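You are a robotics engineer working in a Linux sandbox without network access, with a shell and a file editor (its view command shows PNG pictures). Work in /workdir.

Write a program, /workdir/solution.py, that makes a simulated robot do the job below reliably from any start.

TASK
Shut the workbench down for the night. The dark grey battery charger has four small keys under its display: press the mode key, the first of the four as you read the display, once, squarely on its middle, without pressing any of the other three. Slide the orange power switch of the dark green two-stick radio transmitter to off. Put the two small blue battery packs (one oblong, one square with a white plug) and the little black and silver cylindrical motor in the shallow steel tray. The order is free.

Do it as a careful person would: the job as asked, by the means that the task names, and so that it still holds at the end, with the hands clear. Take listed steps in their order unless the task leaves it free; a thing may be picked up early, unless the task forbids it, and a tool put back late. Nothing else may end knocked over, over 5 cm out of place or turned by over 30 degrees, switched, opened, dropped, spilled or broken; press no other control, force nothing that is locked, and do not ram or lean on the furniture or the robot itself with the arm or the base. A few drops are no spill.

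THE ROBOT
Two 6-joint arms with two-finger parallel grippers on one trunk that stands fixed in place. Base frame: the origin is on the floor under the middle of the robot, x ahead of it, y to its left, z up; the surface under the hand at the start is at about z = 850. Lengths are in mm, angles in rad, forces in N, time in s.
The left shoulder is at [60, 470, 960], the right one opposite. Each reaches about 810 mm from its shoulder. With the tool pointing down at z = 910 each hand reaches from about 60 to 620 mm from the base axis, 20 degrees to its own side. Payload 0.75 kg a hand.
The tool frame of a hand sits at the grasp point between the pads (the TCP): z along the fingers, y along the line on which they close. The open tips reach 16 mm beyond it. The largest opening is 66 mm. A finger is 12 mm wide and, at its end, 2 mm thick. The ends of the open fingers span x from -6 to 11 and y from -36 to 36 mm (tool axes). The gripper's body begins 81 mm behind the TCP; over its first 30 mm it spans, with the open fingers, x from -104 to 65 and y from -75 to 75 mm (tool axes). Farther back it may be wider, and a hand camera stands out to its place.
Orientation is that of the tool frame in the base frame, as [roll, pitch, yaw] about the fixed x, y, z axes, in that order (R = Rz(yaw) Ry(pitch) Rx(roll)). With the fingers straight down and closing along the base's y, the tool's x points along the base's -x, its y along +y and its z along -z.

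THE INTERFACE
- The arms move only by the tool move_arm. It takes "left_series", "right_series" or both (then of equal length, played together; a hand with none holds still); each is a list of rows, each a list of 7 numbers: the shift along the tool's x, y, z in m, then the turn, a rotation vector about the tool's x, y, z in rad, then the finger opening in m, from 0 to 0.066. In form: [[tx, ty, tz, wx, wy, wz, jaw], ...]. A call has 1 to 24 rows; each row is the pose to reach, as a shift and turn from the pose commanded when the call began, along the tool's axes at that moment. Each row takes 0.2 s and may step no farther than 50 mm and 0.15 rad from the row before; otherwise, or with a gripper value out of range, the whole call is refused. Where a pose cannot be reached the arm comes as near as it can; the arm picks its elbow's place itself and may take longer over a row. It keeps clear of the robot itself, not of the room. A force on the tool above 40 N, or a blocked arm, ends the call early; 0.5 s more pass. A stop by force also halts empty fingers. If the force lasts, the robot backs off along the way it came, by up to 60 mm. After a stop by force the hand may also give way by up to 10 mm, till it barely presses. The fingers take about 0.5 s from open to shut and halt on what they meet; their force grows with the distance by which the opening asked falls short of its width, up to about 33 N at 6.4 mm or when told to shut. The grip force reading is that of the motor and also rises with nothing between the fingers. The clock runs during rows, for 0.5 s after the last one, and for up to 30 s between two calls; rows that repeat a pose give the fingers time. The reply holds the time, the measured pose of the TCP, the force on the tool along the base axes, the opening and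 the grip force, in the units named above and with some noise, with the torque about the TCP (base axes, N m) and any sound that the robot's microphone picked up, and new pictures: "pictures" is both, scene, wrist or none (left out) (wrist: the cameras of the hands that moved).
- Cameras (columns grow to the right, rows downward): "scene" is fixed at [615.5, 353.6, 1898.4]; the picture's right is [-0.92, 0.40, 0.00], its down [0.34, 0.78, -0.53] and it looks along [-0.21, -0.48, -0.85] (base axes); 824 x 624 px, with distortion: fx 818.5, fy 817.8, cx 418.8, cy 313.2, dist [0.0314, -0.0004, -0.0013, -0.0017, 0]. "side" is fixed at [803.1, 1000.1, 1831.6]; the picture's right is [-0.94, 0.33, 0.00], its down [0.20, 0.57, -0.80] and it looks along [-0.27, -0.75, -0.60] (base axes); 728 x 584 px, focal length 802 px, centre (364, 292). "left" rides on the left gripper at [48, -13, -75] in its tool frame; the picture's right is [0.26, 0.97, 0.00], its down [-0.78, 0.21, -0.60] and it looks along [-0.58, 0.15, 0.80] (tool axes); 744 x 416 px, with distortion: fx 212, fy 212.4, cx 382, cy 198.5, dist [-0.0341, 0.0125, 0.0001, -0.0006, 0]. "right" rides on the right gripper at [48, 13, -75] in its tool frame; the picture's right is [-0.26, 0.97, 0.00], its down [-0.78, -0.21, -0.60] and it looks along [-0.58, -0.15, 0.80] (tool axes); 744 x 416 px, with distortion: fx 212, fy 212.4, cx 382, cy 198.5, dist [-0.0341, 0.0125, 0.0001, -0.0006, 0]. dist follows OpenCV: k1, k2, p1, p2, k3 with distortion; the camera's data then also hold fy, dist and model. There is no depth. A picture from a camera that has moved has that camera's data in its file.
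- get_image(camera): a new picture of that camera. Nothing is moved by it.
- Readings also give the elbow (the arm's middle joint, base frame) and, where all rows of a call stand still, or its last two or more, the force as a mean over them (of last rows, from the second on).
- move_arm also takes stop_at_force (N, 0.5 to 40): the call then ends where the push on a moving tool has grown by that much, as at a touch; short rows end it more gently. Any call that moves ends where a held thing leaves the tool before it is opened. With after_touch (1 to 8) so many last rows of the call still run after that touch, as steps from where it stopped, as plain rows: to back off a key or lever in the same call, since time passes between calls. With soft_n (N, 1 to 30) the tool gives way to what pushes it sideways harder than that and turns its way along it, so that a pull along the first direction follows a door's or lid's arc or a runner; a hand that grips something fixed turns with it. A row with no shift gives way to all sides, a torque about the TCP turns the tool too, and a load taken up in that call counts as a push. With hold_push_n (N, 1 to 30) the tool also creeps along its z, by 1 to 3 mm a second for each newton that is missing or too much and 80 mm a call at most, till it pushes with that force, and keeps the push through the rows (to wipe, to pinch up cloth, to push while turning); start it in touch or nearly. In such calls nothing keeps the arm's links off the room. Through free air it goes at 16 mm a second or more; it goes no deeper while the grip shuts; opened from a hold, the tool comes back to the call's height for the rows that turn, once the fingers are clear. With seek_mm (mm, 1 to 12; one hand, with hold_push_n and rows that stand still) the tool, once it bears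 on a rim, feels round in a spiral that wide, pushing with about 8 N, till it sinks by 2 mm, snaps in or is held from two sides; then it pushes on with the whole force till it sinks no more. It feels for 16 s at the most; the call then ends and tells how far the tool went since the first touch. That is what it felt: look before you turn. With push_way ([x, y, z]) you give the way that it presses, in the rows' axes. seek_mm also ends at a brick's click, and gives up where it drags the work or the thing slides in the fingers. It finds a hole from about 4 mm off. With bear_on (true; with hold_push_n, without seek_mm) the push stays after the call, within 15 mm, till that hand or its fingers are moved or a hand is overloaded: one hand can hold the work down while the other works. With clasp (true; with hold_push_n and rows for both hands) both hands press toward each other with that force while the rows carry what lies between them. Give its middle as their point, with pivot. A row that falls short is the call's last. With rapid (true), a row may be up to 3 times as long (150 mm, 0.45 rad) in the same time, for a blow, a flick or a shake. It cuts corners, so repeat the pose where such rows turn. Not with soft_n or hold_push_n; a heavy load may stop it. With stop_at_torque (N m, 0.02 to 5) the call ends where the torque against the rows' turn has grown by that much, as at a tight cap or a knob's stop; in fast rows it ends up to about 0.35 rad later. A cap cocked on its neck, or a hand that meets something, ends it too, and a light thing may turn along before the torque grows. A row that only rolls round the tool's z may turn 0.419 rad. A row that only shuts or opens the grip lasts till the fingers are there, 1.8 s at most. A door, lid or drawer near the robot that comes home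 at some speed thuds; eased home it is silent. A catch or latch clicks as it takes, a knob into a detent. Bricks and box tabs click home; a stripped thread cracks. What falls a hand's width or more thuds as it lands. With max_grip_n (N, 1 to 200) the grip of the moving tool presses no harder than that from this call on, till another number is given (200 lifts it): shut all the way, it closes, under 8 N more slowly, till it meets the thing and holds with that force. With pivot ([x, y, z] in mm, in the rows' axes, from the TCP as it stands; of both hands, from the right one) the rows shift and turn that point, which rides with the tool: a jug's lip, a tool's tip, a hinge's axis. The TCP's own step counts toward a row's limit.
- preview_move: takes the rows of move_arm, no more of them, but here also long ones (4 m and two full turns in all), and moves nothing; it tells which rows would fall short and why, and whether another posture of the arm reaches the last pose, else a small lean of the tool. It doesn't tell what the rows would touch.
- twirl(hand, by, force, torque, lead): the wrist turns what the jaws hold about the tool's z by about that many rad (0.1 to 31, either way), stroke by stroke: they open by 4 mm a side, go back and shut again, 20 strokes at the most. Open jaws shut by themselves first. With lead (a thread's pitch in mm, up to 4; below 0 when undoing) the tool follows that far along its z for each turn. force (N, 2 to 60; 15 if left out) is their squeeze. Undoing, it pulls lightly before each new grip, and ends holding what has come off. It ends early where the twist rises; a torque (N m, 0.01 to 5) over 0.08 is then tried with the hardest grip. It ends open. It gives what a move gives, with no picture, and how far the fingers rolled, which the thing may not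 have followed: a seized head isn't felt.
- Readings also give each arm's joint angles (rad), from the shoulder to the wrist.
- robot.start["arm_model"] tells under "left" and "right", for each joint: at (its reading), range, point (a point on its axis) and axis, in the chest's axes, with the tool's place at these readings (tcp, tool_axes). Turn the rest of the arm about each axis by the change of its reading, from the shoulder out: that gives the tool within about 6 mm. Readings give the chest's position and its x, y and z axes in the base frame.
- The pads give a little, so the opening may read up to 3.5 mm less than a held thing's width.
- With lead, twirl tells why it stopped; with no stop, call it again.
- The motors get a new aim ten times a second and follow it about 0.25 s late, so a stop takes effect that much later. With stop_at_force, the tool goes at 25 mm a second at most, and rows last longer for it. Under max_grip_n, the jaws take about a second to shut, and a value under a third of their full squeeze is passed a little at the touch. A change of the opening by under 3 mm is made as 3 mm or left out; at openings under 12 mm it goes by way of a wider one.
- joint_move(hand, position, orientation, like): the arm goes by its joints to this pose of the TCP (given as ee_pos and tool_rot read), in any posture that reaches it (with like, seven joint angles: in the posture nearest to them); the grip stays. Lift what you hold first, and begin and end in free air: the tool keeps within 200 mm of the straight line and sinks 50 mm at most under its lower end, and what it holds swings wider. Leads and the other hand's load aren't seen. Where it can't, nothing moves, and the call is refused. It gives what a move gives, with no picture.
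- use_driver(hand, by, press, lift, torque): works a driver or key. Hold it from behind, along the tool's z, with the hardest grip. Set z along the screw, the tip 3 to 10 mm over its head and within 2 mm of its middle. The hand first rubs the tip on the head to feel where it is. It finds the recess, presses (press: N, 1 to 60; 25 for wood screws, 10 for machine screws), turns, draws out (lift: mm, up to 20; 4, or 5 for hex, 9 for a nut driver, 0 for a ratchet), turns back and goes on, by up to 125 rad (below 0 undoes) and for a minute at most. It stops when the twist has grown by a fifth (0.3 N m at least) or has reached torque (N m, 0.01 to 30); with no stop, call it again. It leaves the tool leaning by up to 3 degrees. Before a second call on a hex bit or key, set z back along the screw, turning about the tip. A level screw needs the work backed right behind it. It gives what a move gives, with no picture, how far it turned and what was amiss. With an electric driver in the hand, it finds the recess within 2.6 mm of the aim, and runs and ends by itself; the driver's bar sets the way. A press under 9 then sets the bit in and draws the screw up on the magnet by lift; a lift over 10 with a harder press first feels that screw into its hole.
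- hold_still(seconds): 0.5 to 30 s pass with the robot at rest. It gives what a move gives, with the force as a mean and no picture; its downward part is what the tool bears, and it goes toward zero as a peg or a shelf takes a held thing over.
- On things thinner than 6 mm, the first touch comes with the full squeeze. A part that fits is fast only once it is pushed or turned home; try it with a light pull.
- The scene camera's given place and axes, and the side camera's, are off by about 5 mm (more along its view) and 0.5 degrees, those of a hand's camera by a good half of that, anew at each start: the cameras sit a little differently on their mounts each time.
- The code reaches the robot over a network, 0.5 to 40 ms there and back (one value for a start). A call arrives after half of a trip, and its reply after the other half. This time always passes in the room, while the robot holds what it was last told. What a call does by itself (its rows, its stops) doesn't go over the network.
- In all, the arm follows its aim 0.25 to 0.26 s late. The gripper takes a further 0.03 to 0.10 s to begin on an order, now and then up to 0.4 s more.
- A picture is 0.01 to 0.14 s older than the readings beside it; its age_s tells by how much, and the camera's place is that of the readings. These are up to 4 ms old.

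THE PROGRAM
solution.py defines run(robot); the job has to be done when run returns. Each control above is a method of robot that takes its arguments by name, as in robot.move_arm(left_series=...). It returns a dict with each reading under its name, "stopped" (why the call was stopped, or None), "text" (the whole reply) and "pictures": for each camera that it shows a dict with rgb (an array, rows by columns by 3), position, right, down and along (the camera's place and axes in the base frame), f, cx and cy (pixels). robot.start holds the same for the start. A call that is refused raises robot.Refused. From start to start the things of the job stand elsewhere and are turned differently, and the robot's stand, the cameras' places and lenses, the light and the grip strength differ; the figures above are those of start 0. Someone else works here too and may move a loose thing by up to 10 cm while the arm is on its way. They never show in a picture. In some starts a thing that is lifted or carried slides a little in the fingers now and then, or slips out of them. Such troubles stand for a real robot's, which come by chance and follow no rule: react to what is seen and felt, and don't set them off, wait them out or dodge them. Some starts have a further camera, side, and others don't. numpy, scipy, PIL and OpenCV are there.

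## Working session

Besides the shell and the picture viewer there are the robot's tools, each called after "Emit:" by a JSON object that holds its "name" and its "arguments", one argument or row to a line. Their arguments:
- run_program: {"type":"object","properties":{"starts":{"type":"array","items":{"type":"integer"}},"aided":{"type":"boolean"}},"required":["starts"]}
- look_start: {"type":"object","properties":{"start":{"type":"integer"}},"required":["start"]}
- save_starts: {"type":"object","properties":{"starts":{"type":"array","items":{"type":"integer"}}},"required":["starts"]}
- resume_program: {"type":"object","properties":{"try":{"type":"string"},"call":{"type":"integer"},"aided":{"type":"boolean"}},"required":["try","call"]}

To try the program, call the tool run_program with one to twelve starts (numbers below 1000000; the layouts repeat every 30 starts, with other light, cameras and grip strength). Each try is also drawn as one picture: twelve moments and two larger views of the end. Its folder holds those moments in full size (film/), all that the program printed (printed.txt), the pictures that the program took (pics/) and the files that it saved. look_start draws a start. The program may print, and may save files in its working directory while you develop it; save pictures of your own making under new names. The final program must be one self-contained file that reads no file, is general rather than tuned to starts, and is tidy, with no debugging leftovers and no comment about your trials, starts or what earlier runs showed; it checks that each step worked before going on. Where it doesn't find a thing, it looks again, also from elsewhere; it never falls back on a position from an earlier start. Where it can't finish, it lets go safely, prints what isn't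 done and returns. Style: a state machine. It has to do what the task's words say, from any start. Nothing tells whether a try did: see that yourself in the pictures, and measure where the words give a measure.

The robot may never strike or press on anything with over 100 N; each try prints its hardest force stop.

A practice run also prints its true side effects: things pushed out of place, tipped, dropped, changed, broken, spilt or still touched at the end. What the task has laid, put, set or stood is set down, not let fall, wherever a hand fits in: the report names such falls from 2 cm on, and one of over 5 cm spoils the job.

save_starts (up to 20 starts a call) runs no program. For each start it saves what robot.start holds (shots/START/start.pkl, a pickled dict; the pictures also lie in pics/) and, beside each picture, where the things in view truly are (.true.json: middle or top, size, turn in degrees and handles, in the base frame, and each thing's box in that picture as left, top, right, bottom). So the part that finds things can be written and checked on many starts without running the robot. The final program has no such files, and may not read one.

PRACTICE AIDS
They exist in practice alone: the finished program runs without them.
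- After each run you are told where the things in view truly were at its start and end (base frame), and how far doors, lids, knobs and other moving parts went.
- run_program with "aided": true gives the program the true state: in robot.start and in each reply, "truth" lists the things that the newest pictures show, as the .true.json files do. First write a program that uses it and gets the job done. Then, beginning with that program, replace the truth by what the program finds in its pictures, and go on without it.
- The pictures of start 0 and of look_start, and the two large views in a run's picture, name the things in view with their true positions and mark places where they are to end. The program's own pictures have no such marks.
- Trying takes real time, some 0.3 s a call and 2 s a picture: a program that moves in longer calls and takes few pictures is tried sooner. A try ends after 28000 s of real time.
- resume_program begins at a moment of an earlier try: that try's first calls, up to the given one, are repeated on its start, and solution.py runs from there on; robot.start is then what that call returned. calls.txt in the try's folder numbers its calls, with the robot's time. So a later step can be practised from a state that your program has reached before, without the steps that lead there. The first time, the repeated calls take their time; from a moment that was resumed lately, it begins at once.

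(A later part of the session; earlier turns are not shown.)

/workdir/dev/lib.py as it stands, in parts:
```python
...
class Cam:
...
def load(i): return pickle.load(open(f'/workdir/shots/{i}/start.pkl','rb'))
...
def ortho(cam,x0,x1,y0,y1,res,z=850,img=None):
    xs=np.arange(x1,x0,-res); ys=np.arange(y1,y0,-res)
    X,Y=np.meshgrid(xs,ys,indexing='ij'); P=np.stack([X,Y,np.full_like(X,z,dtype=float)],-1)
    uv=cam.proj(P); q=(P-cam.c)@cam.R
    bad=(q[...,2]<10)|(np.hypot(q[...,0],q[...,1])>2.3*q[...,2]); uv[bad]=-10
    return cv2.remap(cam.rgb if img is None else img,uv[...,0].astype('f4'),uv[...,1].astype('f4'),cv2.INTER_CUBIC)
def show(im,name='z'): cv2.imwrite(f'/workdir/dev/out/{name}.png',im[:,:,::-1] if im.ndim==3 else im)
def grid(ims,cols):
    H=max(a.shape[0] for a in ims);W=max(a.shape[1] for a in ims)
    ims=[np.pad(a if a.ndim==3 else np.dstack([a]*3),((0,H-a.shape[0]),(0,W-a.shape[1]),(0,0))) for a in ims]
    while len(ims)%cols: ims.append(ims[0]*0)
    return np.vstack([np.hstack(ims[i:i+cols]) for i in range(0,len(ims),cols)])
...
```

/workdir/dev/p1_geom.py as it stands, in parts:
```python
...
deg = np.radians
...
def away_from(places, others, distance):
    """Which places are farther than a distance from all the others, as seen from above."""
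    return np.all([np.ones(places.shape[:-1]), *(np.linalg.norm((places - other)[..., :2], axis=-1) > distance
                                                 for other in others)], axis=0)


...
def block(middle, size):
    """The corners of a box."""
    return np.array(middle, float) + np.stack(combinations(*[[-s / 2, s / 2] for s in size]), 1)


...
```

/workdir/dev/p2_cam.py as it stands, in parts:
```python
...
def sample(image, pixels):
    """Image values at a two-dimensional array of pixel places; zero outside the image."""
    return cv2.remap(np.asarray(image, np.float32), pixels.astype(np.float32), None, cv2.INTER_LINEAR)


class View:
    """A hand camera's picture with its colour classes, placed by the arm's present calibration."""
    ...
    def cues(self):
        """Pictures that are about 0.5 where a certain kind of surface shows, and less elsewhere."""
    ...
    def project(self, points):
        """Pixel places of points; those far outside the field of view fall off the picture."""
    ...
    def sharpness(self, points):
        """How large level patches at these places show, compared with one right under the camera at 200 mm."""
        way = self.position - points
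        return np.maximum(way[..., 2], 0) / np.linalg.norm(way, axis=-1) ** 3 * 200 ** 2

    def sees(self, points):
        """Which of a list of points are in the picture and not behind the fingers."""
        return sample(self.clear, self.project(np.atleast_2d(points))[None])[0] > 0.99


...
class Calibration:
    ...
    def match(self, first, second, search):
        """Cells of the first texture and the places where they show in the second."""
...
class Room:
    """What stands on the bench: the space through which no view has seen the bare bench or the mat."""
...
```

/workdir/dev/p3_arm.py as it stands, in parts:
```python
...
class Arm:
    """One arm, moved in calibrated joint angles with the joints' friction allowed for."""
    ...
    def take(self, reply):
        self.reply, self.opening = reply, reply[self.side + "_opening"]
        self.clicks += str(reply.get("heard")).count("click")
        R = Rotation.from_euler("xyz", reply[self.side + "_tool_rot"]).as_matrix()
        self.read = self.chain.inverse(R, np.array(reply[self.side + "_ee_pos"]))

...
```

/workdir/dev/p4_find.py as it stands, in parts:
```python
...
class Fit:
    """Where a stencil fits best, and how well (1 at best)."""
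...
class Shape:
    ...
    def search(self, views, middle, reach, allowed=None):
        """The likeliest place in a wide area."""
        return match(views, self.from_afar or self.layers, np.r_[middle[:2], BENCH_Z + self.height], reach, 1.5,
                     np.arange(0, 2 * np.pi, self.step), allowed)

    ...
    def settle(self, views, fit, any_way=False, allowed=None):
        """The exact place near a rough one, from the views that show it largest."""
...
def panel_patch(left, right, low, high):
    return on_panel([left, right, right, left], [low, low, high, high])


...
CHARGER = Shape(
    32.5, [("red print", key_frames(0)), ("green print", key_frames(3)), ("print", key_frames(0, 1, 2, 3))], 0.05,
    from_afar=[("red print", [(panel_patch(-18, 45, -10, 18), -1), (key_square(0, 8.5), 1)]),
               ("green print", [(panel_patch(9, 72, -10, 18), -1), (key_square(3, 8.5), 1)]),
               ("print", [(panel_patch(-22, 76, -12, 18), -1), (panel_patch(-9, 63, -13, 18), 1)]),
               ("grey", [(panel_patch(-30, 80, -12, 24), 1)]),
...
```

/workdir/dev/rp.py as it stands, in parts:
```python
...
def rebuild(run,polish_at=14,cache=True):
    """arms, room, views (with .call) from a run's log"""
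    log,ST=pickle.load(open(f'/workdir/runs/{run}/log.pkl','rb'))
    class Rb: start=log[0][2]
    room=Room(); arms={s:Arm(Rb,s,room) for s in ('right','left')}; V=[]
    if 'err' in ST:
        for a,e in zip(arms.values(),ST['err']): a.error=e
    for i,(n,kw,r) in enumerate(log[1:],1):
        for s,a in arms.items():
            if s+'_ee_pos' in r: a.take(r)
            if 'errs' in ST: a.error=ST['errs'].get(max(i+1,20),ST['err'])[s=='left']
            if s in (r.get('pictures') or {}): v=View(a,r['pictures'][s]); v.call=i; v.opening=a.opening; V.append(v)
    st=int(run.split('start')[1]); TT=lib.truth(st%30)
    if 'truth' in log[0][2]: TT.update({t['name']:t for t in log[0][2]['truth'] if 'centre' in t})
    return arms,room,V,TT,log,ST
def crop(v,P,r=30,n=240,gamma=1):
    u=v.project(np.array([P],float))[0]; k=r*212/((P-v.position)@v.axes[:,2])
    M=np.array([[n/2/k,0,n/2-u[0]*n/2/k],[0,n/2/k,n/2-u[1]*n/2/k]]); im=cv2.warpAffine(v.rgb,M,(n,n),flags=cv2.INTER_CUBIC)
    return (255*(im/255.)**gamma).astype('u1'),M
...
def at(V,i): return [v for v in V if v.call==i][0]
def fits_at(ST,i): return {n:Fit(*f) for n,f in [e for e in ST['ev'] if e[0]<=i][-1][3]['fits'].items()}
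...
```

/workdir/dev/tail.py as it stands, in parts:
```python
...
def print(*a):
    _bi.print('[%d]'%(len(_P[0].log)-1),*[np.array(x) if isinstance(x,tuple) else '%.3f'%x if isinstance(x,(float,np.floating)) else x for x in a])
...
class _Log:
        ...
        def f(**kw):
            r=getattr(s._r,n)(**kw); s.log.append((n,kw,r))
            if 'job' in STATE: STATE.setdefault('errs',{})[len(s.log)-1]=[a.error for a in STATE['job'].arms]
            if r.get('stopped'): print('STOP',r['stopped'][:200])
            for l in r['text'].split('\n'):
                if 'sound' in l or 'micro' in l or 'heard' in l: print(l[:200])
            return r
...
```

Emit:
{"name": "run_program", "arguments": {
  "starts": [1,5,6,7],
  "aided": true
}}

```text
start 1: the program ran to its end; ended at 317 s after 92 calls; force stops 0; side effects: none; picture: runs/017_start1/film.png
truly, at the start (base frame, mm): charger mode key middle [758.0, -312.0, 883.0], slid to -0.0 (shut 0.0, open 1.0); radio power switch middle [459.0, 130.0, 892.0], slid to 10.0 (shut 0.0, open 10.0); flat battery pack middle [398.0, -284.0, 856.0], turned -27.0 degrees; steel parts tray top [473.0, -100.0, 852.0], turned -90.0 degrees; small battery pack middle [291.0, -55.0, 855.0], turned -169.0 degrees; brushless motor middle [437.0, -210.0, 858.0], turned -122.0 degrees; charger minus key middle [761.0, -330.0, 883.0], slid to -0.0 (shut 0.0, open 1.0); throttle stick middle [487.0, 176.0, 913.0], turned to -0.0 degrees (shut 0.0, open 25.0)
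truly, at the end (base frame, mm): charger mode key middle [758.0, -312.0, 883.0], slid to -0.0 (shut 0.0, open 1.0); radio power switch middle [444.0, 130.0, 892.0], slid to -0.0 (shut 0.0, open 10.0); flat battery pack middle [483.0, -127.0, 858.0], turned -41.0 degrees; steel parts tray top [473.0, -100.0, 852.0], turned -90.0 degrees; small battery pack middle [291.0, -55.0, 855.0], turned -169.0 degrees; brushless motor middle [455.0, -70.0, 860.0], turned -76.0 degrees; charger minus key middle [761.0, -330.0, 883.0], slid to -0.0 (shut 0.0, open 1.0); steel parts tray middle [473.0, -100.0, 860.0], turned -90.0 degrees; steering stick middle [482.0, 84.0, 913.0], turned to -0.0 degrees (shut 0.0, open 25.0); radio transmitter middle [481.0, 130.0, 869.0], turned -90.0 degrees; throttle stick middle [482.0, 176.0, 913.0], turned to -0.0 degrees (shut 0.0, open 25.0); cleaning brush middle [633.0, 200.0, 867.0], turned -10.0 degrees; front right wheel middle [581.0, -380.0, 966.0], turned to -0.0 degrees (shut 0.0, open 360.0); light kit lead middle [593.0, -385.0, 859.0], turned -90.0 degrees
truly, parts that move: charger mode key slides from 0 (shut) to 1 (open) mm: -0 at the start, -0 to 1.2 on the way, -0 at the end; radio power switch slides from 0 (shut) to 10 (open) mm: 10 at the start, -0 to 10 on the way, -0 at the end; charger minus key slides from 0 (shut) to 1 (open) mm: -0 at the start, -0 to -0 on the way, -0 at the end; throttle stick turns from 0 (shut) to 25 (open) degrees: -0 at the start, -0 to -0 on the way, -0 at the end; front left wheel turns from 0 (shut) to 360 (open) degrees: -0 at the start, -0 to -0 on the way, -0 at the end; front right wheel turns from 0 (shut) to 360 (open) degrees: -0 at the start, -0 to -0 on the way, -0 at the end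; steering stick turns from 0 (shut) to 25 (open) degrees: 0 at the start, 0 to 0 on the way, -0 at the end; charger plus key slides from 0 (shut) to 1 (open) mm: -0 at the start, -0 to -0 on the way, -0 at the end
[19] car [ 656. -434.  952.] 0 0.38
[20] in tray {}
[33] in tray {'square pack': [ 488.  -132.2  855.5] 137 0.82}
[35] oblong pack 0.80 -> 0.52 [-1.  -0.5]
[35] oblong pack: it is no longer where it was
[38] oblong pack 0.79 -> 0.53 [-1.  -0.5]
[38] oblong pack: it is no longer where it was
[41] oblong pack 0.78 -> 0.53 [-1. -1.]
[41] oblong pack: it is no longer where it was
[49] tray 0.91 -> 0.87 [-3.   0.8]
[55] in tray {'square pack': [ 486.2 -131.5  855.5] 139 0.81, 'motor': [467.8 -71.  859.5] 193 0.67}
[58] knob [-28.8   0.2   3.5] 0.860
[66] slide [-2.8  0.9 -3.4]
[69] knob [-38.2   0.2   3.5] 0.865
[72] panel [ 764.8 -315.5  882.5] 7 0.25 198
[72] car [ 659. -431.  952.] 0 0.38
[74] panel [ 764.2 -317.   882.5] 8 0.27 151
[75] panel [ 764.8 -317.   882.5] 8 0.29 131
[76] creep [12.4 12.3]
[77] creep [9.1 2.9]
[78] aim [8.1 0.7]
[79] aim [8.8 1.1]
[80] aim [7.4 0.3]
[81] heard: click
[81]     [2.3 0.1 1.4]
[81] press [2.4 1.2]
[82]     [1.5 0.2 2.8]
[82] lift [3.2 0.2] 0.040
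[82]     [1.5 0.2 2.8]
[83]     [3.7 1.2 5.4]
[83] lift [6.6 1. ] 0.052
[83]     [3.7 1.2 5.4]
[84]     [6.  0.1 8.8]
[84] lift [10.7  0.5] 0.061
[84]     [6.  0.1 8.8]
[87] in tray {'square pack': [ 486.2 -131.5  855.5] 137 0.80, 'motor': [467.8 -71.  859.5] 193 0.68}
[89] oblong pack 0.79 -> 0.52 [-1.  -0.5]
[89] oblong pack: it is no longer where it was
[92] oblong pack 0.77 -> 0.52 [-0.5 -0.5]
[92] oblong pack: it is no longer where it was
[92] Traceback (most recent call last):
  File "solution.py", line 1574, in run
    try: j.run()
         ~~~~~^^
  File "solution.py", line 1154, in run
    state = state()
  File "solution.py", line 1567, in g
    if STATE['n']>MAXREC: raise KeyError('dev abort')
                          ^^^^^^^^^^^^^^^^^^^^^^^^^^^
KeyError: 'dev abort'

[92] cpu 165

start 5: the program ran to its end; ended at 755 s after 183 calls; force stops 0; side effects: none; picture: runs/017_start5/film.png
truly, at the start (base frame, mm): charger mode key middle [758.0, -312.0, 883.0], slid to -0.0 (shut 0.0, open 1.0); radio power switch middle [500.0, 130.0, 892.0], slid to 10.0 (shut 0.0, open 10.0); flat battery pack middle [367.0, -134.0, 856.0], turned -29.0 degrees; steel parts tray top [514.0, -100.0, 852.0], turned -90.0 degrees; small battery pack middle [319.0, 63.0, 855.0], turned -155.0 degrees; brushless motor middle [414.0, -336.0, 858.0], turned -31.0 degrees; charger minus key middle [761.0, -330.0, 883.0], slid to -0.0 (shut 0.0, open 1.0); charger plus key middle [764.0, -348.0, 883.0], slid to -0.0 (shut 0.0, open 1.0); charger start key middle [766.0, -366.0, 883.0], slid to -0.0 (shut 0.0, open 1.0); steering stick middle [528.0, 84.0, 913.0], turned to 0.0 degrees (shut 0.0, open 25.0); throttle stick middle [528.0, 176.0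, 913.0], turned to -0.0 degrees (shut 0.0, open 25.0); radio transmitter middle [528.0, 130.0, 869.0], turned -90.0 degrees; steel parts tray middle [514.0, -100.0, 860.0], turned -90.0 degrees; front right wheel middle [581.0, -380.0, 966.0], turned to -0.0 degrees (shut 0.0, open 360.0); right steering knuckle middle [581.0, -391.0, 963.0], turned to 0.0 degrees (shut 0.0, open 28.0); steering tie rod middle [566.0, -433.0, 957.0], turned to -0.0 degrees (shut 0.0, open 30.0)
truly, at the end (base frame, mm): charger mode key middle [758.0, -312.0, 883.0], slid to -0.0 (shut 0.0, open 1.0); radio power switch middle [486.0, 130.0, 892.0], slid to -0.0 (shut 0.0, open 10.0); flat battery pack middle [510.0, -131.0, 858.0], turned -90.0 degrees; steel parts tray top [514.0, -100.0, 852.0], turned -90.0 degrees; small battery pack middle [515.0, -60.0, 857.0], turned 175.0 degrees; brushless motor middle [503.0, -94.0, 860.0], turned -31.0 degrees; charger minus key middle [761.0, -330.0, 883.0], slid to -0.0 (shut 0.0, open 1.0); charger plus key middle [764.0, -348.0, 883.0], slid to -0.0 (shut 0.0, open 1.0); charger start key middle [766.0, -366.0, 883.0], slid to -0.0 (shut 0.0, open 1.0); front right wheel middle [581.0, -380.0, 966.0], turned to -0.0 degrees (shut 0.0, open 360.0); right steering knuckle middle [581.0, -391.0, 963.0], turned to 0.0 degrees (shut 0.0, open 28.0); battery strap middle [675.0, -368.0, 1003.0], turned to 180.0 degrees (shut 0.0, open 180.0); cream pack balance plug middle [656.0, -376.0, 988.0], turned -35.0 degrees; balance wire middle [660.0, -393.0, 996.0]; balance wire middle [661.0, -390.0, 995.0]; cream pack plug middle [690.0, -358.0, 1009.0], turned 96.0 degrees
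truly, parts that move: charger mode key slides from 0 (shut) to 1 (open) mm: -0 at the start, -0 to -0 on the way, -0 at the end; radio power switch slides from 0 (shut) to 10 (open) mm: 10 at the start, -0 to 10 on the way, -0 at the end; charger minus key slides from 0 (shut) to 1 (open) mm: -0 at the start, -0 to -0 on the way, -0 at the end; charger plus key slides from 0 (shut) to 1 (open) mm: -0 at the start, -0 to -0 on the way, -0 at the end; charger start key slides from 0 (shut) to 1 (open) mm: -0 at the start, -0 to -0 on the way, -0 at the end; steering stick turns from 0 (shut) to 25 (open) degrees: 0 at the start, 0 to 0 on the way, 0 at the end; throttle stick turns from 0 (shut) to 25 (open) degrees: -0 at the start, -0 to -0 on the way, -0 at the end; front right wheel turns from 0 (shut) to 360 (open) degrees: -0 at the start, -0 to -0 on the way, -0 at the end
[19] car [ 654.5 -432.5  952. ] 1 0.33
[20] in tray {}
[35] in tray {'square pack': [ 507.8 -132.5  855.5] 90 0.79}
[47] in tray {'oblong pack': [516.5 -60.5 855. ] 176 0.84, 'square pack': [ 507.  -132.   855.5] 90 0.80}
[60] in tray {'oblong pack': [517. -61. 855.] 176 0.86, 'square pack': [ 507.5 -132.5  855.5] 90 0.82, 'motor': [507.  -89.  859.5] 242 0.58}
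[62] knob [-28.8   0.2   3.5] 0.874
[63] transmitter 0.53 -> 0.47 [1. 0.]
[71] slide [-1.3  1.1 -4.2]
[74] knob [-38.    0.5   3.5] 0.883
[76] panel [ 644.8 -447.8  882.5] 177 0.02 255
[77] panel [ 621.5 -430.8  882.5] 163 0.03 256
[78] panel [ 641.  -442.8  882.5] 183 0.02 253
[95] key: the keys are not to be seen
[97] panel [ 619.5 -428.5  882.5] 181 0.03 257
[98] panel [ 618.8 -428.2  882.5] 161 0.03 257
[99] panel [ 645.2 -441.   882.5] 179 0.02 248
[117] key: the keys are not to be seen
[121] panel [544.2  84.  882.5] 95 0.03 201
[122] panel [541.2  89.8 882.5] 97 0.03 200
[123] panel [541.8  85.5 882.5] 102 0.03 200
[139] key: the keys are not to be seen
[141] panel [ 805.  -529.5  882.5] 8 0.03 259
[142] panel [ 800.8 -531.8  882.5] 17 0.03 256
[143] panel [ 800.2 -527.5  882.5] 16 0.03 260
[161] key: the keys are not to be seen
[163] panel [ 780.  -182.5  882.5] 31 0.04 262
[164] panel [ 782.2 -188.   882.5] 49 0.04 260
[165] panel [ 781.  -180.8  882.5] 29 0.05 258
[183] key: the keys are not to be seen
[183] Traceback (most recent call last):
  File "solution.py", line 1574, in run
    try: j.run()
         ~~~~~^^
  File "solution.py", line 1154, in run
    state = state()
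  File "solution.py", line 1567, in g
    if STATE['n']>MAXREC: raise KeyError('dev abort')
                          ^^^^^^^^^^^^^^^^^^^^^^^^^^^
KeyError: 'dev abort'

[183] cpu 345

start 6: the program ran to its end; ended at 455 s after 128 calls; force stops 0; side effects: none; picture: runs/017_start6/film.png
truly, at the start (base frame, mm): charger mode key middle [759.0, -312.0, 883.0], slid to -0.0 (shut 0.0, open 1.0); radio power switch middle [443.0, 130.0, 892.0], slid to 10.0 (shut 0.0, open 10.0); flat battery pack middle [294.0, -20.0, 856.0], turned -168.0 degrees; steel parts tray top [457.0, -100.0, 852.0], turned -90.0 degrees; small battery pack middle [341.0, -82.0, 855.0], turned -161.0 degrees; brushless motor middle [522.0, -330.0, 858.0], turned -11.0 degrees; charger minus key middle [761.0, -330.0, 883.0], slid to -0.0 (shut 0.0, open 1.0); charger plus key middle [764.0, -348.0, 883.0], slid to -0.0 (shut 0.0, open 1.0); charger start key middle [766.0, -365.0, 883.0], slid to -0.0 (shut 0.0, open 1.0); steering stick middle [471.0, 84.0, 913.0], turned to 0.0 degrees (shut 0.0, open 25.0); throttle stick middle [471.0, 176.0, 913.0], turned to -0.0 degrees (shut 0.0, open 25.0); radio transmitter middle [471.0, 130.0, 869.0], turned -90.0 degrees; steel parts tray middle [457.0, -100.0, 860.0], turned -90.0 degrees; front right wheel middle [581.0, -380.0, 966.0], turned to -0.0 degrees (shut 0.0, open 360.0); cream pack balance plug middle [656.0, -376.0, 988.0], turned -35.0 degrees; battery strap middle [675.0, -368.0, 1003.0], turned to 180.0 degrees (shut 0.0, open 180.0)
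truly, at the end (base frame, mm): charger mode key middle [759.0, -312.0, 883.0], slid to -0.0 (shut 0.0, open 1.0); radio power switch middle [426.0, 130.0, 892.0], slid to -0.0 (shut 0.0, open 10.0); flat battery pack middle [451.0, -63.0, 858.0], turned 119.0 degrees; steel parts tray top [457.0, -99.0, 852.0], turned -90.0 degrees; small battery pack middle [462.0, -129.0, 857.0], turned -176.0 degrees; brushless motor middle [472.0, -91.0, 860.0], turned -41.0 degrees; charger minus key middle [761.0, -330.0, 883.0], slid to -0.0 (shut 0.0, open 1.0); charger plus key middle [764.0, -348.0, 883.0], slid to -0.0 (shut 0.0, open 1.0); charger start key middle [766.0, -365.0, 883.0], slid to -0.0 (shut 0.0, open 1.0); front left wheel middle [581.0, -482.0, 938.0], turned to -0.0 degrees (shut 0.0, open 360.0); front right wheel middle [581.0, -380.0, 966.0], turned to -0.0 degrees (shut 0.0, open 360.0); charge lead socket middle [594.0, -584.0, 857.0], turned 49.0 degrees; motor lead middle [593.0, -537.0, 856.0], turned -90.0 degrees
truly, parts that move: charger mode key slides from 0 (shut) to 1 (open) mm: -0 at the start, -0 to 1.2 on the way, -0 at the end; radio power switch slides from 0 (shut) to 10 (open) mm: 10 at the start, -0 to 10 on the way, -0 at the end; charger minus key slides from 0 (shut) to 1 (open) mm: -0 at the start, -0 to -0 on the way, -0 at the end; charger plus key slides from 0 (shut) to 1 (open) mm: -0 at the start, -0 to -0 on the way, -0 at the end; charger start key slides from 0 (shut) to 1 (open) mm: -0 at the start, -0 to -0 on the way, -0 at the end; steering stick turns from 0 (shut) to 25 (open) degrees: 0 at the start, 0 to 0 on the way, 0 at the end; throttle stick turns from 0 (shut) to 25 (open) degrees: -0 at the start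, -0 to -0 on the way, 0 at the end; front right wheel turns from 0 (shut) to 360 (open) degrees: -0 at the start, -0 to -0 on the way, -0 at the end
[19] car [ 659.  -432.5  952. ] 0 0.37
[20] in tray {}
[36] in tray {'square pack': [458.5 -60.8 855.5] 118 0.82}
[48] in tray {'oblong pack': [ 465.5 -129.5  855. ] 184 0.87, 'square pack': [458.5 -60.5 855.5] 118 0.82}
[50] motor 0.48 -> 0.01 [ 16. -17.]
[50] motor: it is no longer where it was
[65] in tray {'oblong pack': [ 465.5 -129.5  855. ] 184 0.89, 'square pack': [458.5 -60.5 855.5] 120 0.81, 'motor': [477.  -85.  859.5] 228 0.62}
[67] knob [-28.5   0.5   3.5] 0.853
[73] slide [-0.1  1.5 -2.3]
[76] knob [-34.    0.2   3.5] 0.884
[85] slide [-1.3  0.9 -0.3]
[88] knob [-38.    0.    3.5] 0.874
[90] panel [ 633.  -421.5  882.5] 183 0.03 253
[91] panel [ 640.5 -422.2  882.5] 177 0.04 252
[92] panel [ 632.2 -449.   882.5] 182 0.04 246
[109] key: the keys are not to be seen
[111] panel [ 763.  -311.   882.5] 10 0.11 318
[111] car [ 662.  -430.5  952. ] 1 0.35
[113] panel [ 762.8 -311.5  882.5] 9 0.28 158
[114] panel [ 763.5 -311.8  881.6] 8 0.30 135
[115] creep [14.3 10.4]
[116] creep [9.6 4.2]
[117] aim [9.  0.8]
[118] aim [7.9 0.1]
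[119] heard: click
[119]     [ 1.6 -0.2  0.8]
[119] press [1.5 1. ]
[120]     [ 1.4 -0.2  1.4]
[120] lift [1.9 0.5] 0.047
[120]     [ 1.4 -0.2  1.4]
[121]     [ 1.9 -0.3  1.9]
[121] lift [2.6 0.7] 0.057
[121]     [ 1.9 -0.3  1.9]
[122]     [ 4.2 -1.1  6.3]
[122] lift [7.6 1.3] 0.065
[122]     [ 4.2 -1.1  6.3]
[123]     [ 8.5  0.  13. ]
[123] lift [15.5  0.6] 0.062
[123]     [ 8.5  0.  13. ]
[126] in tray {'oblong pack': [ 465.5 -129.   855. ] 184 0.88, 'square pack': [458.5 -60.5 855.5] 120 0.84, 'motor': [477.5 -84.5 859.5] 234 0.63}
[128] The workbench is shut down.
[128] cpu 203

start 7: the program ran to its end; ended at 591 s after 152 calls; force stops 0; side effects: none; picture: runs/017_start7/film.png
truly, at the start (base frame, mm): charger mode key middle [759.0, -262.0, 883.0], slid to -0.0 (shut 0.0, open 1.0); radio power switch middle [406.0, 81.0, 892.0], slid to 10.0 (shut 0.0, open 10.0); flat battery pack middle [248.0, -234.0, 856.0], turned -110.0 degrees; steel parts tray top [420.0, -149.0, 852.0], turned -90.0 degrees; small battery pack middle [307.0, -65.0, 855.0], turned -99.0 degrees; brushless motor middle [415.0, -324.0, 858.0], turned 115.0 degrees; charger minus key middle [761.0, -280.0, 883.0], slid to -0.0 (shut 0.0, open 1.0); charger plus key middle [764.0, -298.0, 883.0], slid to -0.0 (shut 0.0, open 1.0); charger start key middle [766.0, -315.0, 883.0], slid to -0.0 (shut 0.0, open 1.0); steel parts tray middle [420.0, -149.0, 860.0], turned -90.0 degrees; steering stick middle [434.0, 35.0, 913.0], turned to 0.0 degrees (shut 0.0, open 25.0); front right wheel middle [581.0, -330.0, 966.0], turned to -0.0 degrees (shut 0.0, open 360.0); right steering knuckle middle [581.0, -340.0, 963.0], turned to 0.0 degrees (shut 0.0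, open 28.0); steering tie rod middle [566.0, -382.0, 957.0], turned to -0.0 degrees (shut 0.0, open 30.0); pickup body shell middle [689.0, 405.0, 888.0], turned -90.0 degrees; radio transmitter middle [434.0, 81.0, 869.0], turned -90.0 degrees
truly, at the end (base frame, mm): charger mode key middle [759.0, -262.0, 883.0], slid to -0.0 (shut 0.0, open 1.0); radio power switch middle [385.0, 80.0, 892.0], slid to -0.0 (shut 0.0, open 10.0); flat battery pack middle [417.0, -115.0, 858.0], turned -124.0 degrees; steel parts tray top [420.0, -149.0, 852.0], turned -90.0 degrees; small battery pack middle [419.0, -190.0, 857.0], turned -9.0 degrees; brushless motor middle [432.0, -154.0, 860.0], turned 99.0 degrees; charger minus key middle [761.0, -280.0, 883.0], slid to -0.0 (shut 0.0, open 1.0); charger plus key middle [764.0, -298.0, 883.0], slid to -0.0 (shut 0.0, open 1.0); charger start key middle [766.0, -315.0, 883.0], slid to -0.0 (shut 0.0, open 1.0); front right wheel middle [581.0, -330.0, 966.0], turned to -0.0 degrees (shut 0.0, open 360.0); right steering knuckle middle [581.0, -340.0, 963.0], turned to 0.0 degrees (shut 0.0, open 28.0); balance wire middle [660.0, -343.0, 996.0]; balance wire middle [661.0, -339.0, 995.0]; balance wire middle [664.0, -341.0, 996.0]; cream pack balance plug middle [656.0, -326.0, 988.0], turned -35.0 degrees; battery strap middle [675.0, -318.0, 1003.0], turned to 180.0 degrees (shut 0.0, open 180.0)
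truly, parts that move: charger mode key slides from 0 (shut) to 1 (open) mm: -0 at the start, -0 to -0 on the way, -0 at the end; radio power switch slides from 0 (shut) to 10 (open) mm: 10 at the start, -0 to 10 on the way, -0 at the end; charger minus key slides from 0 (shut) to 1 (open) mm: -0 at the start, -0 to -0 on the way, -0 at the end; charger plus key slides from 0 (shut) to 1 (open) mm: -0 at the start, -0 to -0 on the way, -0 at the end; charger start key slides from 0 (shut) to 1 (open) mm: -0 at the start, -0 to -0 on the way, -0 at the end; steering stick turns from 0 (shut) to 25 (open) degrees: 0 at the start, 0 to 0 on the way, 0 at the end; front right wheel turns from 0 (shut) to 360 (open) degrees: -0 at the start, -0 to -0 on the way, -0 at the end; right steering knuckle turns from 0 (shut) to 28 (open) degrees: 0 at the start, 0 to 0 on the way, 0 at the end
[19] car [ 660.5 -385.   952. ] -4 0.37
[20] in tray {}
[22] square pack 0.76 -> 0.66 [-1.5  0. ]
[28] tray 0.88 -> 0.77 [-2.2  0.8]
[34] in tray {'square pack': [ 412.5 -110.8  855.5] 60 0.71}
[47] in tray {'oblong pack': [ 419.8 -189.2  855. ] 351 0.83, 'square pack': [ 413.8 -111.2  855.5] 56 0.80}
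[59] in tray {'oblong pack': [ 419.8 -189.2  855. ] 351 0.86, 'square pack': [ 413.8 -111.2  855.5] 56 0.78, 'motor': [ 426.8 -153.8  859.5] 9 0.61}
[60] knob [-28.5   0.    3.5] 0.852
[70] slide [-1.9  1.6 -3.2]
[73] knob [-34.8  -0.2   3.5] 0.890
[79] slide [-0.9  1.8 -3. ]
[82] knob [-37.8   0.    3.5] 0.858
[85] panel [ 778.8 -128.8  882.5] 31 0.04 246
[86] panel [ 784.2 -137.2  882.5] 28 0.04 245
[87] panel [ 789.  -144.8  882.5] 22 0.05 249
[104] key: the keys are not to be seen
[106] panel [ 656.  -386.8  882.5] 54 0.02 246
[107] panel [ 638.  -376.2  882.5] 60 0.02 244
[108] panel [ 659.2 -376.2  882.5] 53 0.02 250
[125] key: the keys are not to be seen
[127] panel [ 778.  -133.2  882.5] 36 0.04 246
[128] panel [ 777.8 -133.2  882.5] 36 0.05 248
[128] car [ 658.5 -384.   952. ] -4 0.24
[128] key: there is no clear way to it
[130] panel [ 780.8 -128.5  882.5] 27 0.05 198
[130] car [ 658.5 -383.   952. ] -3 0.24
[130] key: there is no clear way to it
[132] panel [ 774.8 -128.8  882.5] 33 0.05 192
[133] panel [ 774.8 -128.5  882.5] 32 0.04 195
[134] panel [ 777.2 -125.   882.5] 25 0.05 193
[152] key: the keys are not to be seen
[152] Traceback (most recent call last):
  File "solution.py", line 1574, in run
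    try: j.run()
         ~~~~~^^
  File "solution.py", line 1154, in run
    state = state()
  File "solution.py", line 1567, in g
    if STATE['n']>MAXREC: raise KeyError('dev abort')
                          ^^^^^^^^^^^^^^^^^^^^^^^^^^^
KeyError: 'dev abort'

[152] cpu 276
```

```bash
cd /workdir/dev; cat > q2.py <<'E'
from rp import *
ims=[]
for run in sys.argv[1:]:
    arms,room,V,TT,log,ST=rebuild(run); S=V[:14]; K=np.array(TT['charger mode key']['centre'])+[4,0,0]
    best=sorted(S,key=lambda v:-v.sharpness(K)*v.sees(K)[0])[:5]
    for v in best:
        im,_=crop(v,K+[10,-25,0],90,200); cv2.putText(im,'%d %.2f'%(v.call,v.sharpness(K)),(3,15),0,0.5,(255,255,0),1); ims.append(im)
    c=lib.Cam(log[0][2]['pictures']['scene']); ims.append(lib.ortho(c,K[0]-80,K[0]+120,K[1]-125,K[1]+75,1,883))
    print(run,CHARGER.settle(S,Fit(K,deg(8),0)),match(S,CHARGER.from_afar,K,6,1.5,deg(np.array([6,12]))))
show(grid(ims,6))
E
python q2.py 017_start1 017_start5 017_start6 017_start7 015_start18
```

```text
017_start1 [ 760.2 -316.   883. ] 4 0.03 [ 760.5 -315.   883. ] 6 0.18
017_start5 [ 758.2 -311.5  883. ] -6 0.01 [ 759. -309.  883.] 6 0.16
017_start6 [ 762.2 -312.5  883. ] 4 0.02 [ 764.5 -310.5  883. ] 6 0.19
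017_start7 [ 759.8 -259.8  883. ] 9 0.02 [ 760.  -257.5  883. ] 6 0.15
015_start18 [ 811.  -303.8  883. ] 10 0.06 [ 811.5 -306.   883. ] 12 0.23
```

View /workdir/dev/out/z.png

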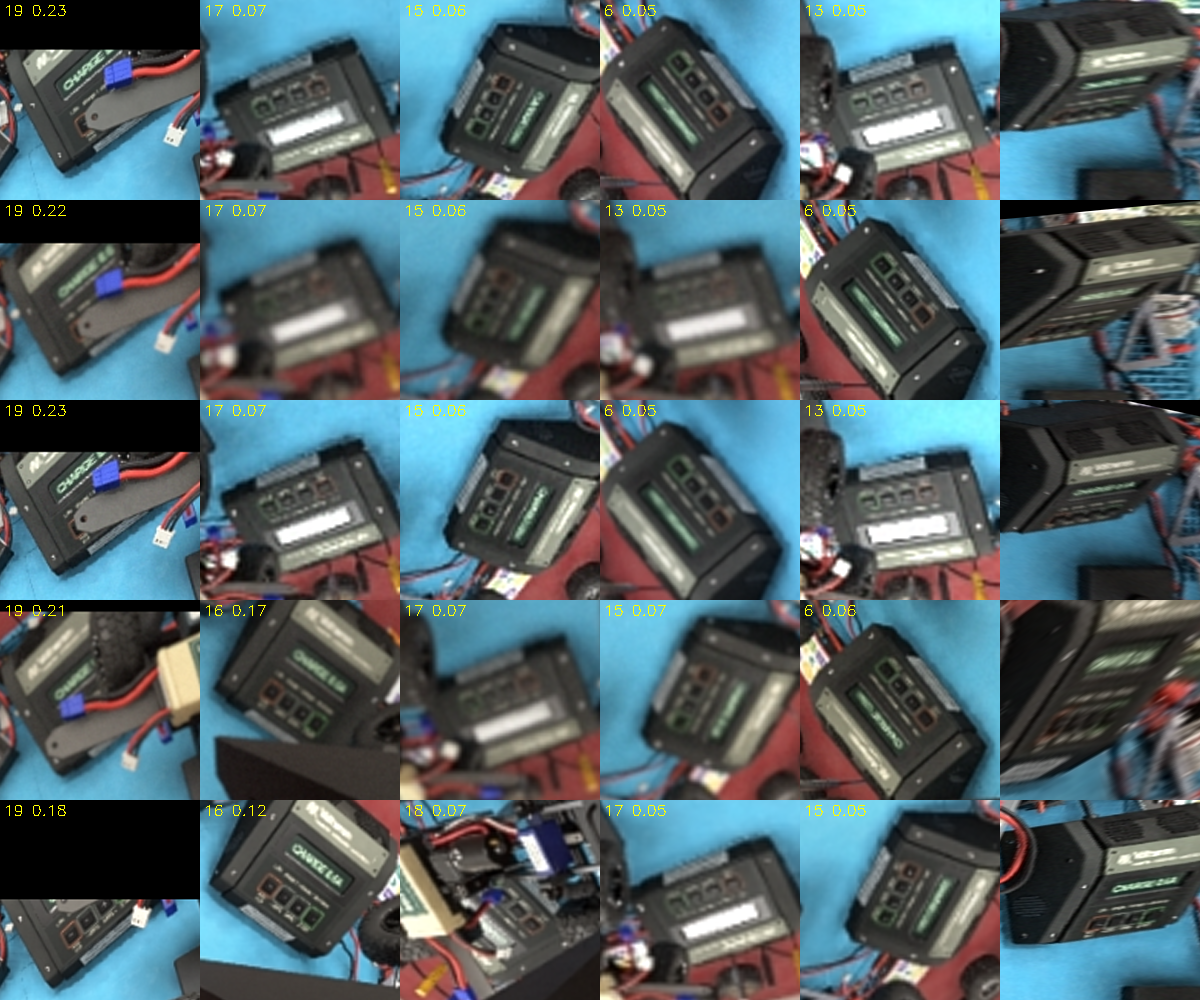

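```bash
cd /workdir/dev; cat > q3.py <<'E'
from rp import *
# cache the survey views of all runs in a light form
for run in sorted(os.listdir('/workdir/runs')):
    if int(run[:3])<8 or run[:3] in('013','014','016') or os.path.exists(f'out/S_{run}.pkl'): continue
    try: arms,room,V,TT,log,ST=rebuild(run)
    except Exception as e: print(run,e); continue
    S=V[:14]
    pickle.dump(dict(start={k:v for k,v in log[0][2].items()},err=[S[-1].arm.error if False else ST['errs'][min(21,max(ST['errs']))][i] if 'errs' in ST else ST['err'][i] for i in (0,1)],calls=[(v.arm.side,v.call,log[v.call][2]) for v in S],TT=TT),open(f'out/S_{run}.pkl','wb')); print(run,end=' ')
E
python q3.py; cat >> rp.py <<'E'
def survey(run):
    D=pickle.load(open(f'/workdir/dev/out/S_{run}.pkl','rb'))
    class Rb: start=D['start']
    room=Room(); arms={s:Arm(Rb,s,room) for s in ('right','left')}; V=[]
    for a,e in zip(arms.values(),D['err']): a.error=e
    for s,i,r in D['calls']:
        arms[s].take(r); v=View(arms[s],r['pictures'][s]); v.call=i; V.append(v)
    return arms,room,V,D['TT']
def surveys(): return sorted(f[2:-4] for f in os.listdir('/workdir/dev/out') if f.startswith('S_'))
E
cat > q4.py <<'E'
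from rp import *
FAR=(np.array([700, -50]), (170, 520))
for run in sys.argv[1:] or surveys():
    arms,room,S,TT=survey(run); K=np.array(TT['charger mode key']['centre']); rough=[]; t=time.time()
    for _ in range(4):
        tried=[f.position for f in rough]; rough.append(CHARGER.search(S,*FAR,lambda at:away_from(at,tried,50)))
    print(run,*['%s%.2f'%('*' if np.linalg.norm(f.position-K)<20 else '(%.0f,%.0f)'%tuple((f.position-K)[:2]),f.score) for f in rough],'%.0fs'%(time.time()-t))
E
python q4.py
```

```text
008_start0 009_start19 009_start2 009_start21 009_start25 010_start18 010_start19 010_start21 011_start18 011_start2 011_start21 012_start18 012_start2 012_start21 015_start18 015_start2 015_start21 017_start1 017_start5 017_start6 017_start7 008_start0 *0.12 (-132,-126)0.08 (-65,-96)0.07 (86,-288)0.05 10s
009_start19 *0.21 (36,116)0.08 (-130,-106)0.07 (-137,-207)0.07 9s
009_start2 *0.13 (-142,-100)0.09 (-86,-109)0.08 (34,44)0.07 9s
009_start21 (-203,382)0.15 (-202,495)0.14 *0.11 (-59,-96)0.09 10s
009_start25 *0.13 (-122,-118)0.09 (-54,-90)0.07 (97,-279)0.06 10s
010_start18 *0.16 (-140,-104)0.10 (-262,409)0.10 (22,-212)0.10 10s
010_start19 *0.20 (38,111)0.08 (-130,-99)0.07 (-131,-207)0.08 10s
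010_start21 (-203,384)0.14 (-202,495)0.14 *0.12 (-143,-117)0.09 10s
011_start18 *0.15 (-138,-102)0.10 (-262,408)0.10 (22,-214)0.10 10s
011_start2 *0.14 (-124,-145)0.09 (-138,-91)0.08 (12,-204)0.08 10s
011_start21 (-203,382)0.15 (-203,494)0.13 *0.12 (19,112)0.09 10s
012_start18 *0.16 (24,-212)0.11 (-139,-104)0.10 (-262,408)0.10 10s
012_start2 *0.14 (-140,-91)0.09 (-128,-145)0.09 (-82,-108)0.08 9s
012_start21 (-203,382)0.15 (-203,495)0.14 *0.12 (20,112)0.09 9s
015_start18 *0.16 (-262,408)0.10 (-142,-104)0.10 (22,-212)0.10 9s
015_start2 *0.13 (-126,-145)0.09 (-140,-97)0.08 (-90,-98)0.07 10s
015_start21 (-203,384)0.14 (-204,500)0.14 *0.12 (-64,-96)0.08 10s
017_start1 *0.14 (-216,418)0.10 (-133,-118)0.10 (-200,466)0.09 10s
017_start5 (-206,385)0.13 (-200,487)0.13 *0.12 (-140,-112)0.09 10s
017_start6 *0.14 (-222,470)0.11 (-130,-112)0.10 (-221,406)0.09 10s
017_start7 *0.13 (-95,-109)0.10 (16,125)0.10 (-144,-91)0.09 10s
```

```bash
cd /workdir/dev; cat > q5.py <<'E'
from rp import *
ims=[]
for run in sys.argv[1:]:
    arms,room,S,TT=survey(run); K=np.array(TT['charger mode key']['centre'])
    plane=K+np.stack([*np.meshgrid(np.arange(150,-180,-1.5),np.arange(200,-200,-1.5),indexing='ij'),np.zeros((220,267))],-1)
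    px=[v.project(plane) for v in S]; w=np.array([sample(v.clear,a)*v.sharpness(plane) for v,a in zip(S,px)]); w/=w.sum(0)+.005
    ims.append(sum(sample(v.rgb,a)*x[...,None] for v,a,x in zip(S,px,w)).astype('u1'))
    for c in ('grey','ground','print','green print'):
        m=sum(sample(v.cues()[c],a)*x for v,a,x in zip(S,px,w)); ims.append(np.clip(128+250*m,0,255).astype('u1'))
show(grid(ims,5))
E
python q5.py 017_start5 017_start7 015_start18 015_start21
```

```text
(no output)
```

View /workdir/dev/out/z.png

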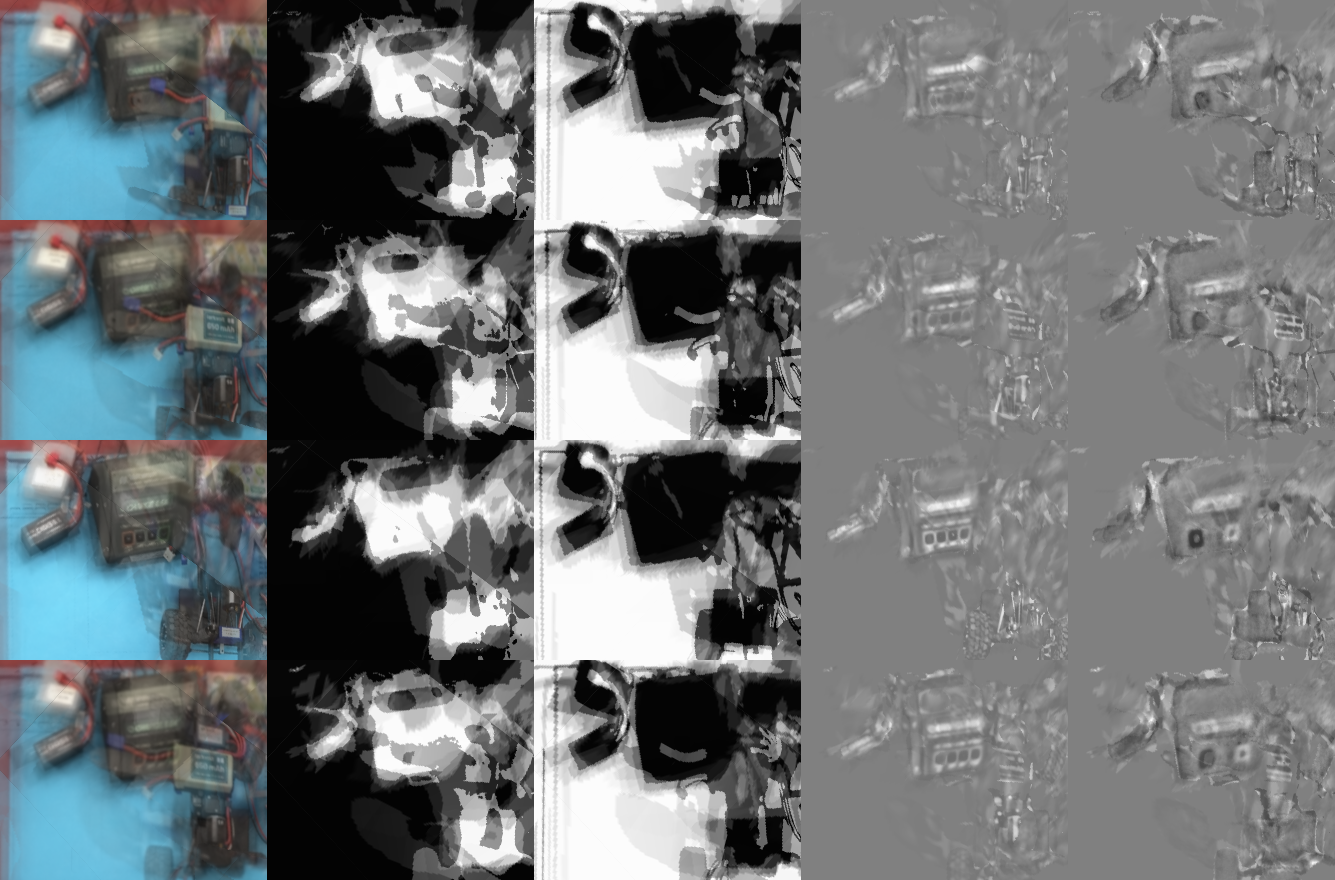

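```bash
cd /workdir/dev; cat > q4.py <<'E'
from rp import *
FAR=(np.array([700, -50]), (170, 520))
CHARGER.from_afar+= [("ground",[(block((42,-27,0),(112,116,0)),-1)]),("print",[(panel_patch(-22,76,22,46),-1),(panel_patch(-6,61,29,42),1)])]
for run in sys.argv[1:] or surveys():
    arms,room,S,TT=survey(run); K=np.array(TT['charger mode key']['centre']); rough=[]; t=time.time()
    for _ in range(3):
        tried=[f.position for f in rough]; rough.append(CHARGER.search(S,*FAR,lambda at:away_from(at,tried,50)))
    print(run,*['%s%.2f'%('*(%.0f,%.0f,%.0f)'%(*(f.position-K)[:2],np.degrees(f.yaw)) if np.linalg.norm(f.position-K)<20 else '(%.0f,%.0f)'%tuple((f.position-K)[:2]),f.score) for f in rough],'%.0fs'%(time.time()-t))
E
python q4.py 008_start0 009_start19 009_start21 009_start25 015_start18 015_start2 017_start1 017_start5 017_start6 017_start7
```

```text
008_start0 *(-8,-10,6)0.12 (-149,-112)0.08 (66,16)0.06 10s
009_start19 *(-4,2,6)0.19 (26,42)0.08 (34,117)0.08 10s
009_start21 (-200,489)0.15 *(-5,-9,6)0.11 (-209,378)0.11 10s
009_start25 *(-0,-3,6)0.13 (-142,-141)0.08 (72,28)0.07 10s
015_start18 *(-6,10,6)0.16 (-277,356)0.10 (-140,-104)0.10 10s
015_start2 *(0,4,0)0.14 (-142,-102)0.08 (32,42)0.07 10s
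017_start1 *(-6,-4,6)0.14 (-217,438)0.11 (-133,-118)0.10 10s
017_start5 (-202,486)0.15 *(-10,1,6)0.11 (-216,380)0.10 10s
017_start6 *(-4,-0,6)0.13 (-130,-112)0.10 (-222,466)0.09 10s
017_start7 *(-8,6,348)0.12 (-95,-109)0.08 (-144,-96)0.08 10s
```

```bash
cd /workdir/dev; cat > q6.py <<'E'
from rp import *
arms,room,V,TT,log,ST=rebuild('017_start1'); ims=[]
f=fits_at(ST,35)['oblong pack']
for i in (34,35,38):
    v=at(V,i); im,M=crop(v,f.position,45,330); ims.append(im)
    ims.append(cv2.warpAffine(np.clip(128+250*v.cues()['blue'].astype('f4')*v.clear,0,255).astype('u1'),M,(330,330)))
show(grid(ims,4))
E
python q6.py
```

```text
(no output)
```

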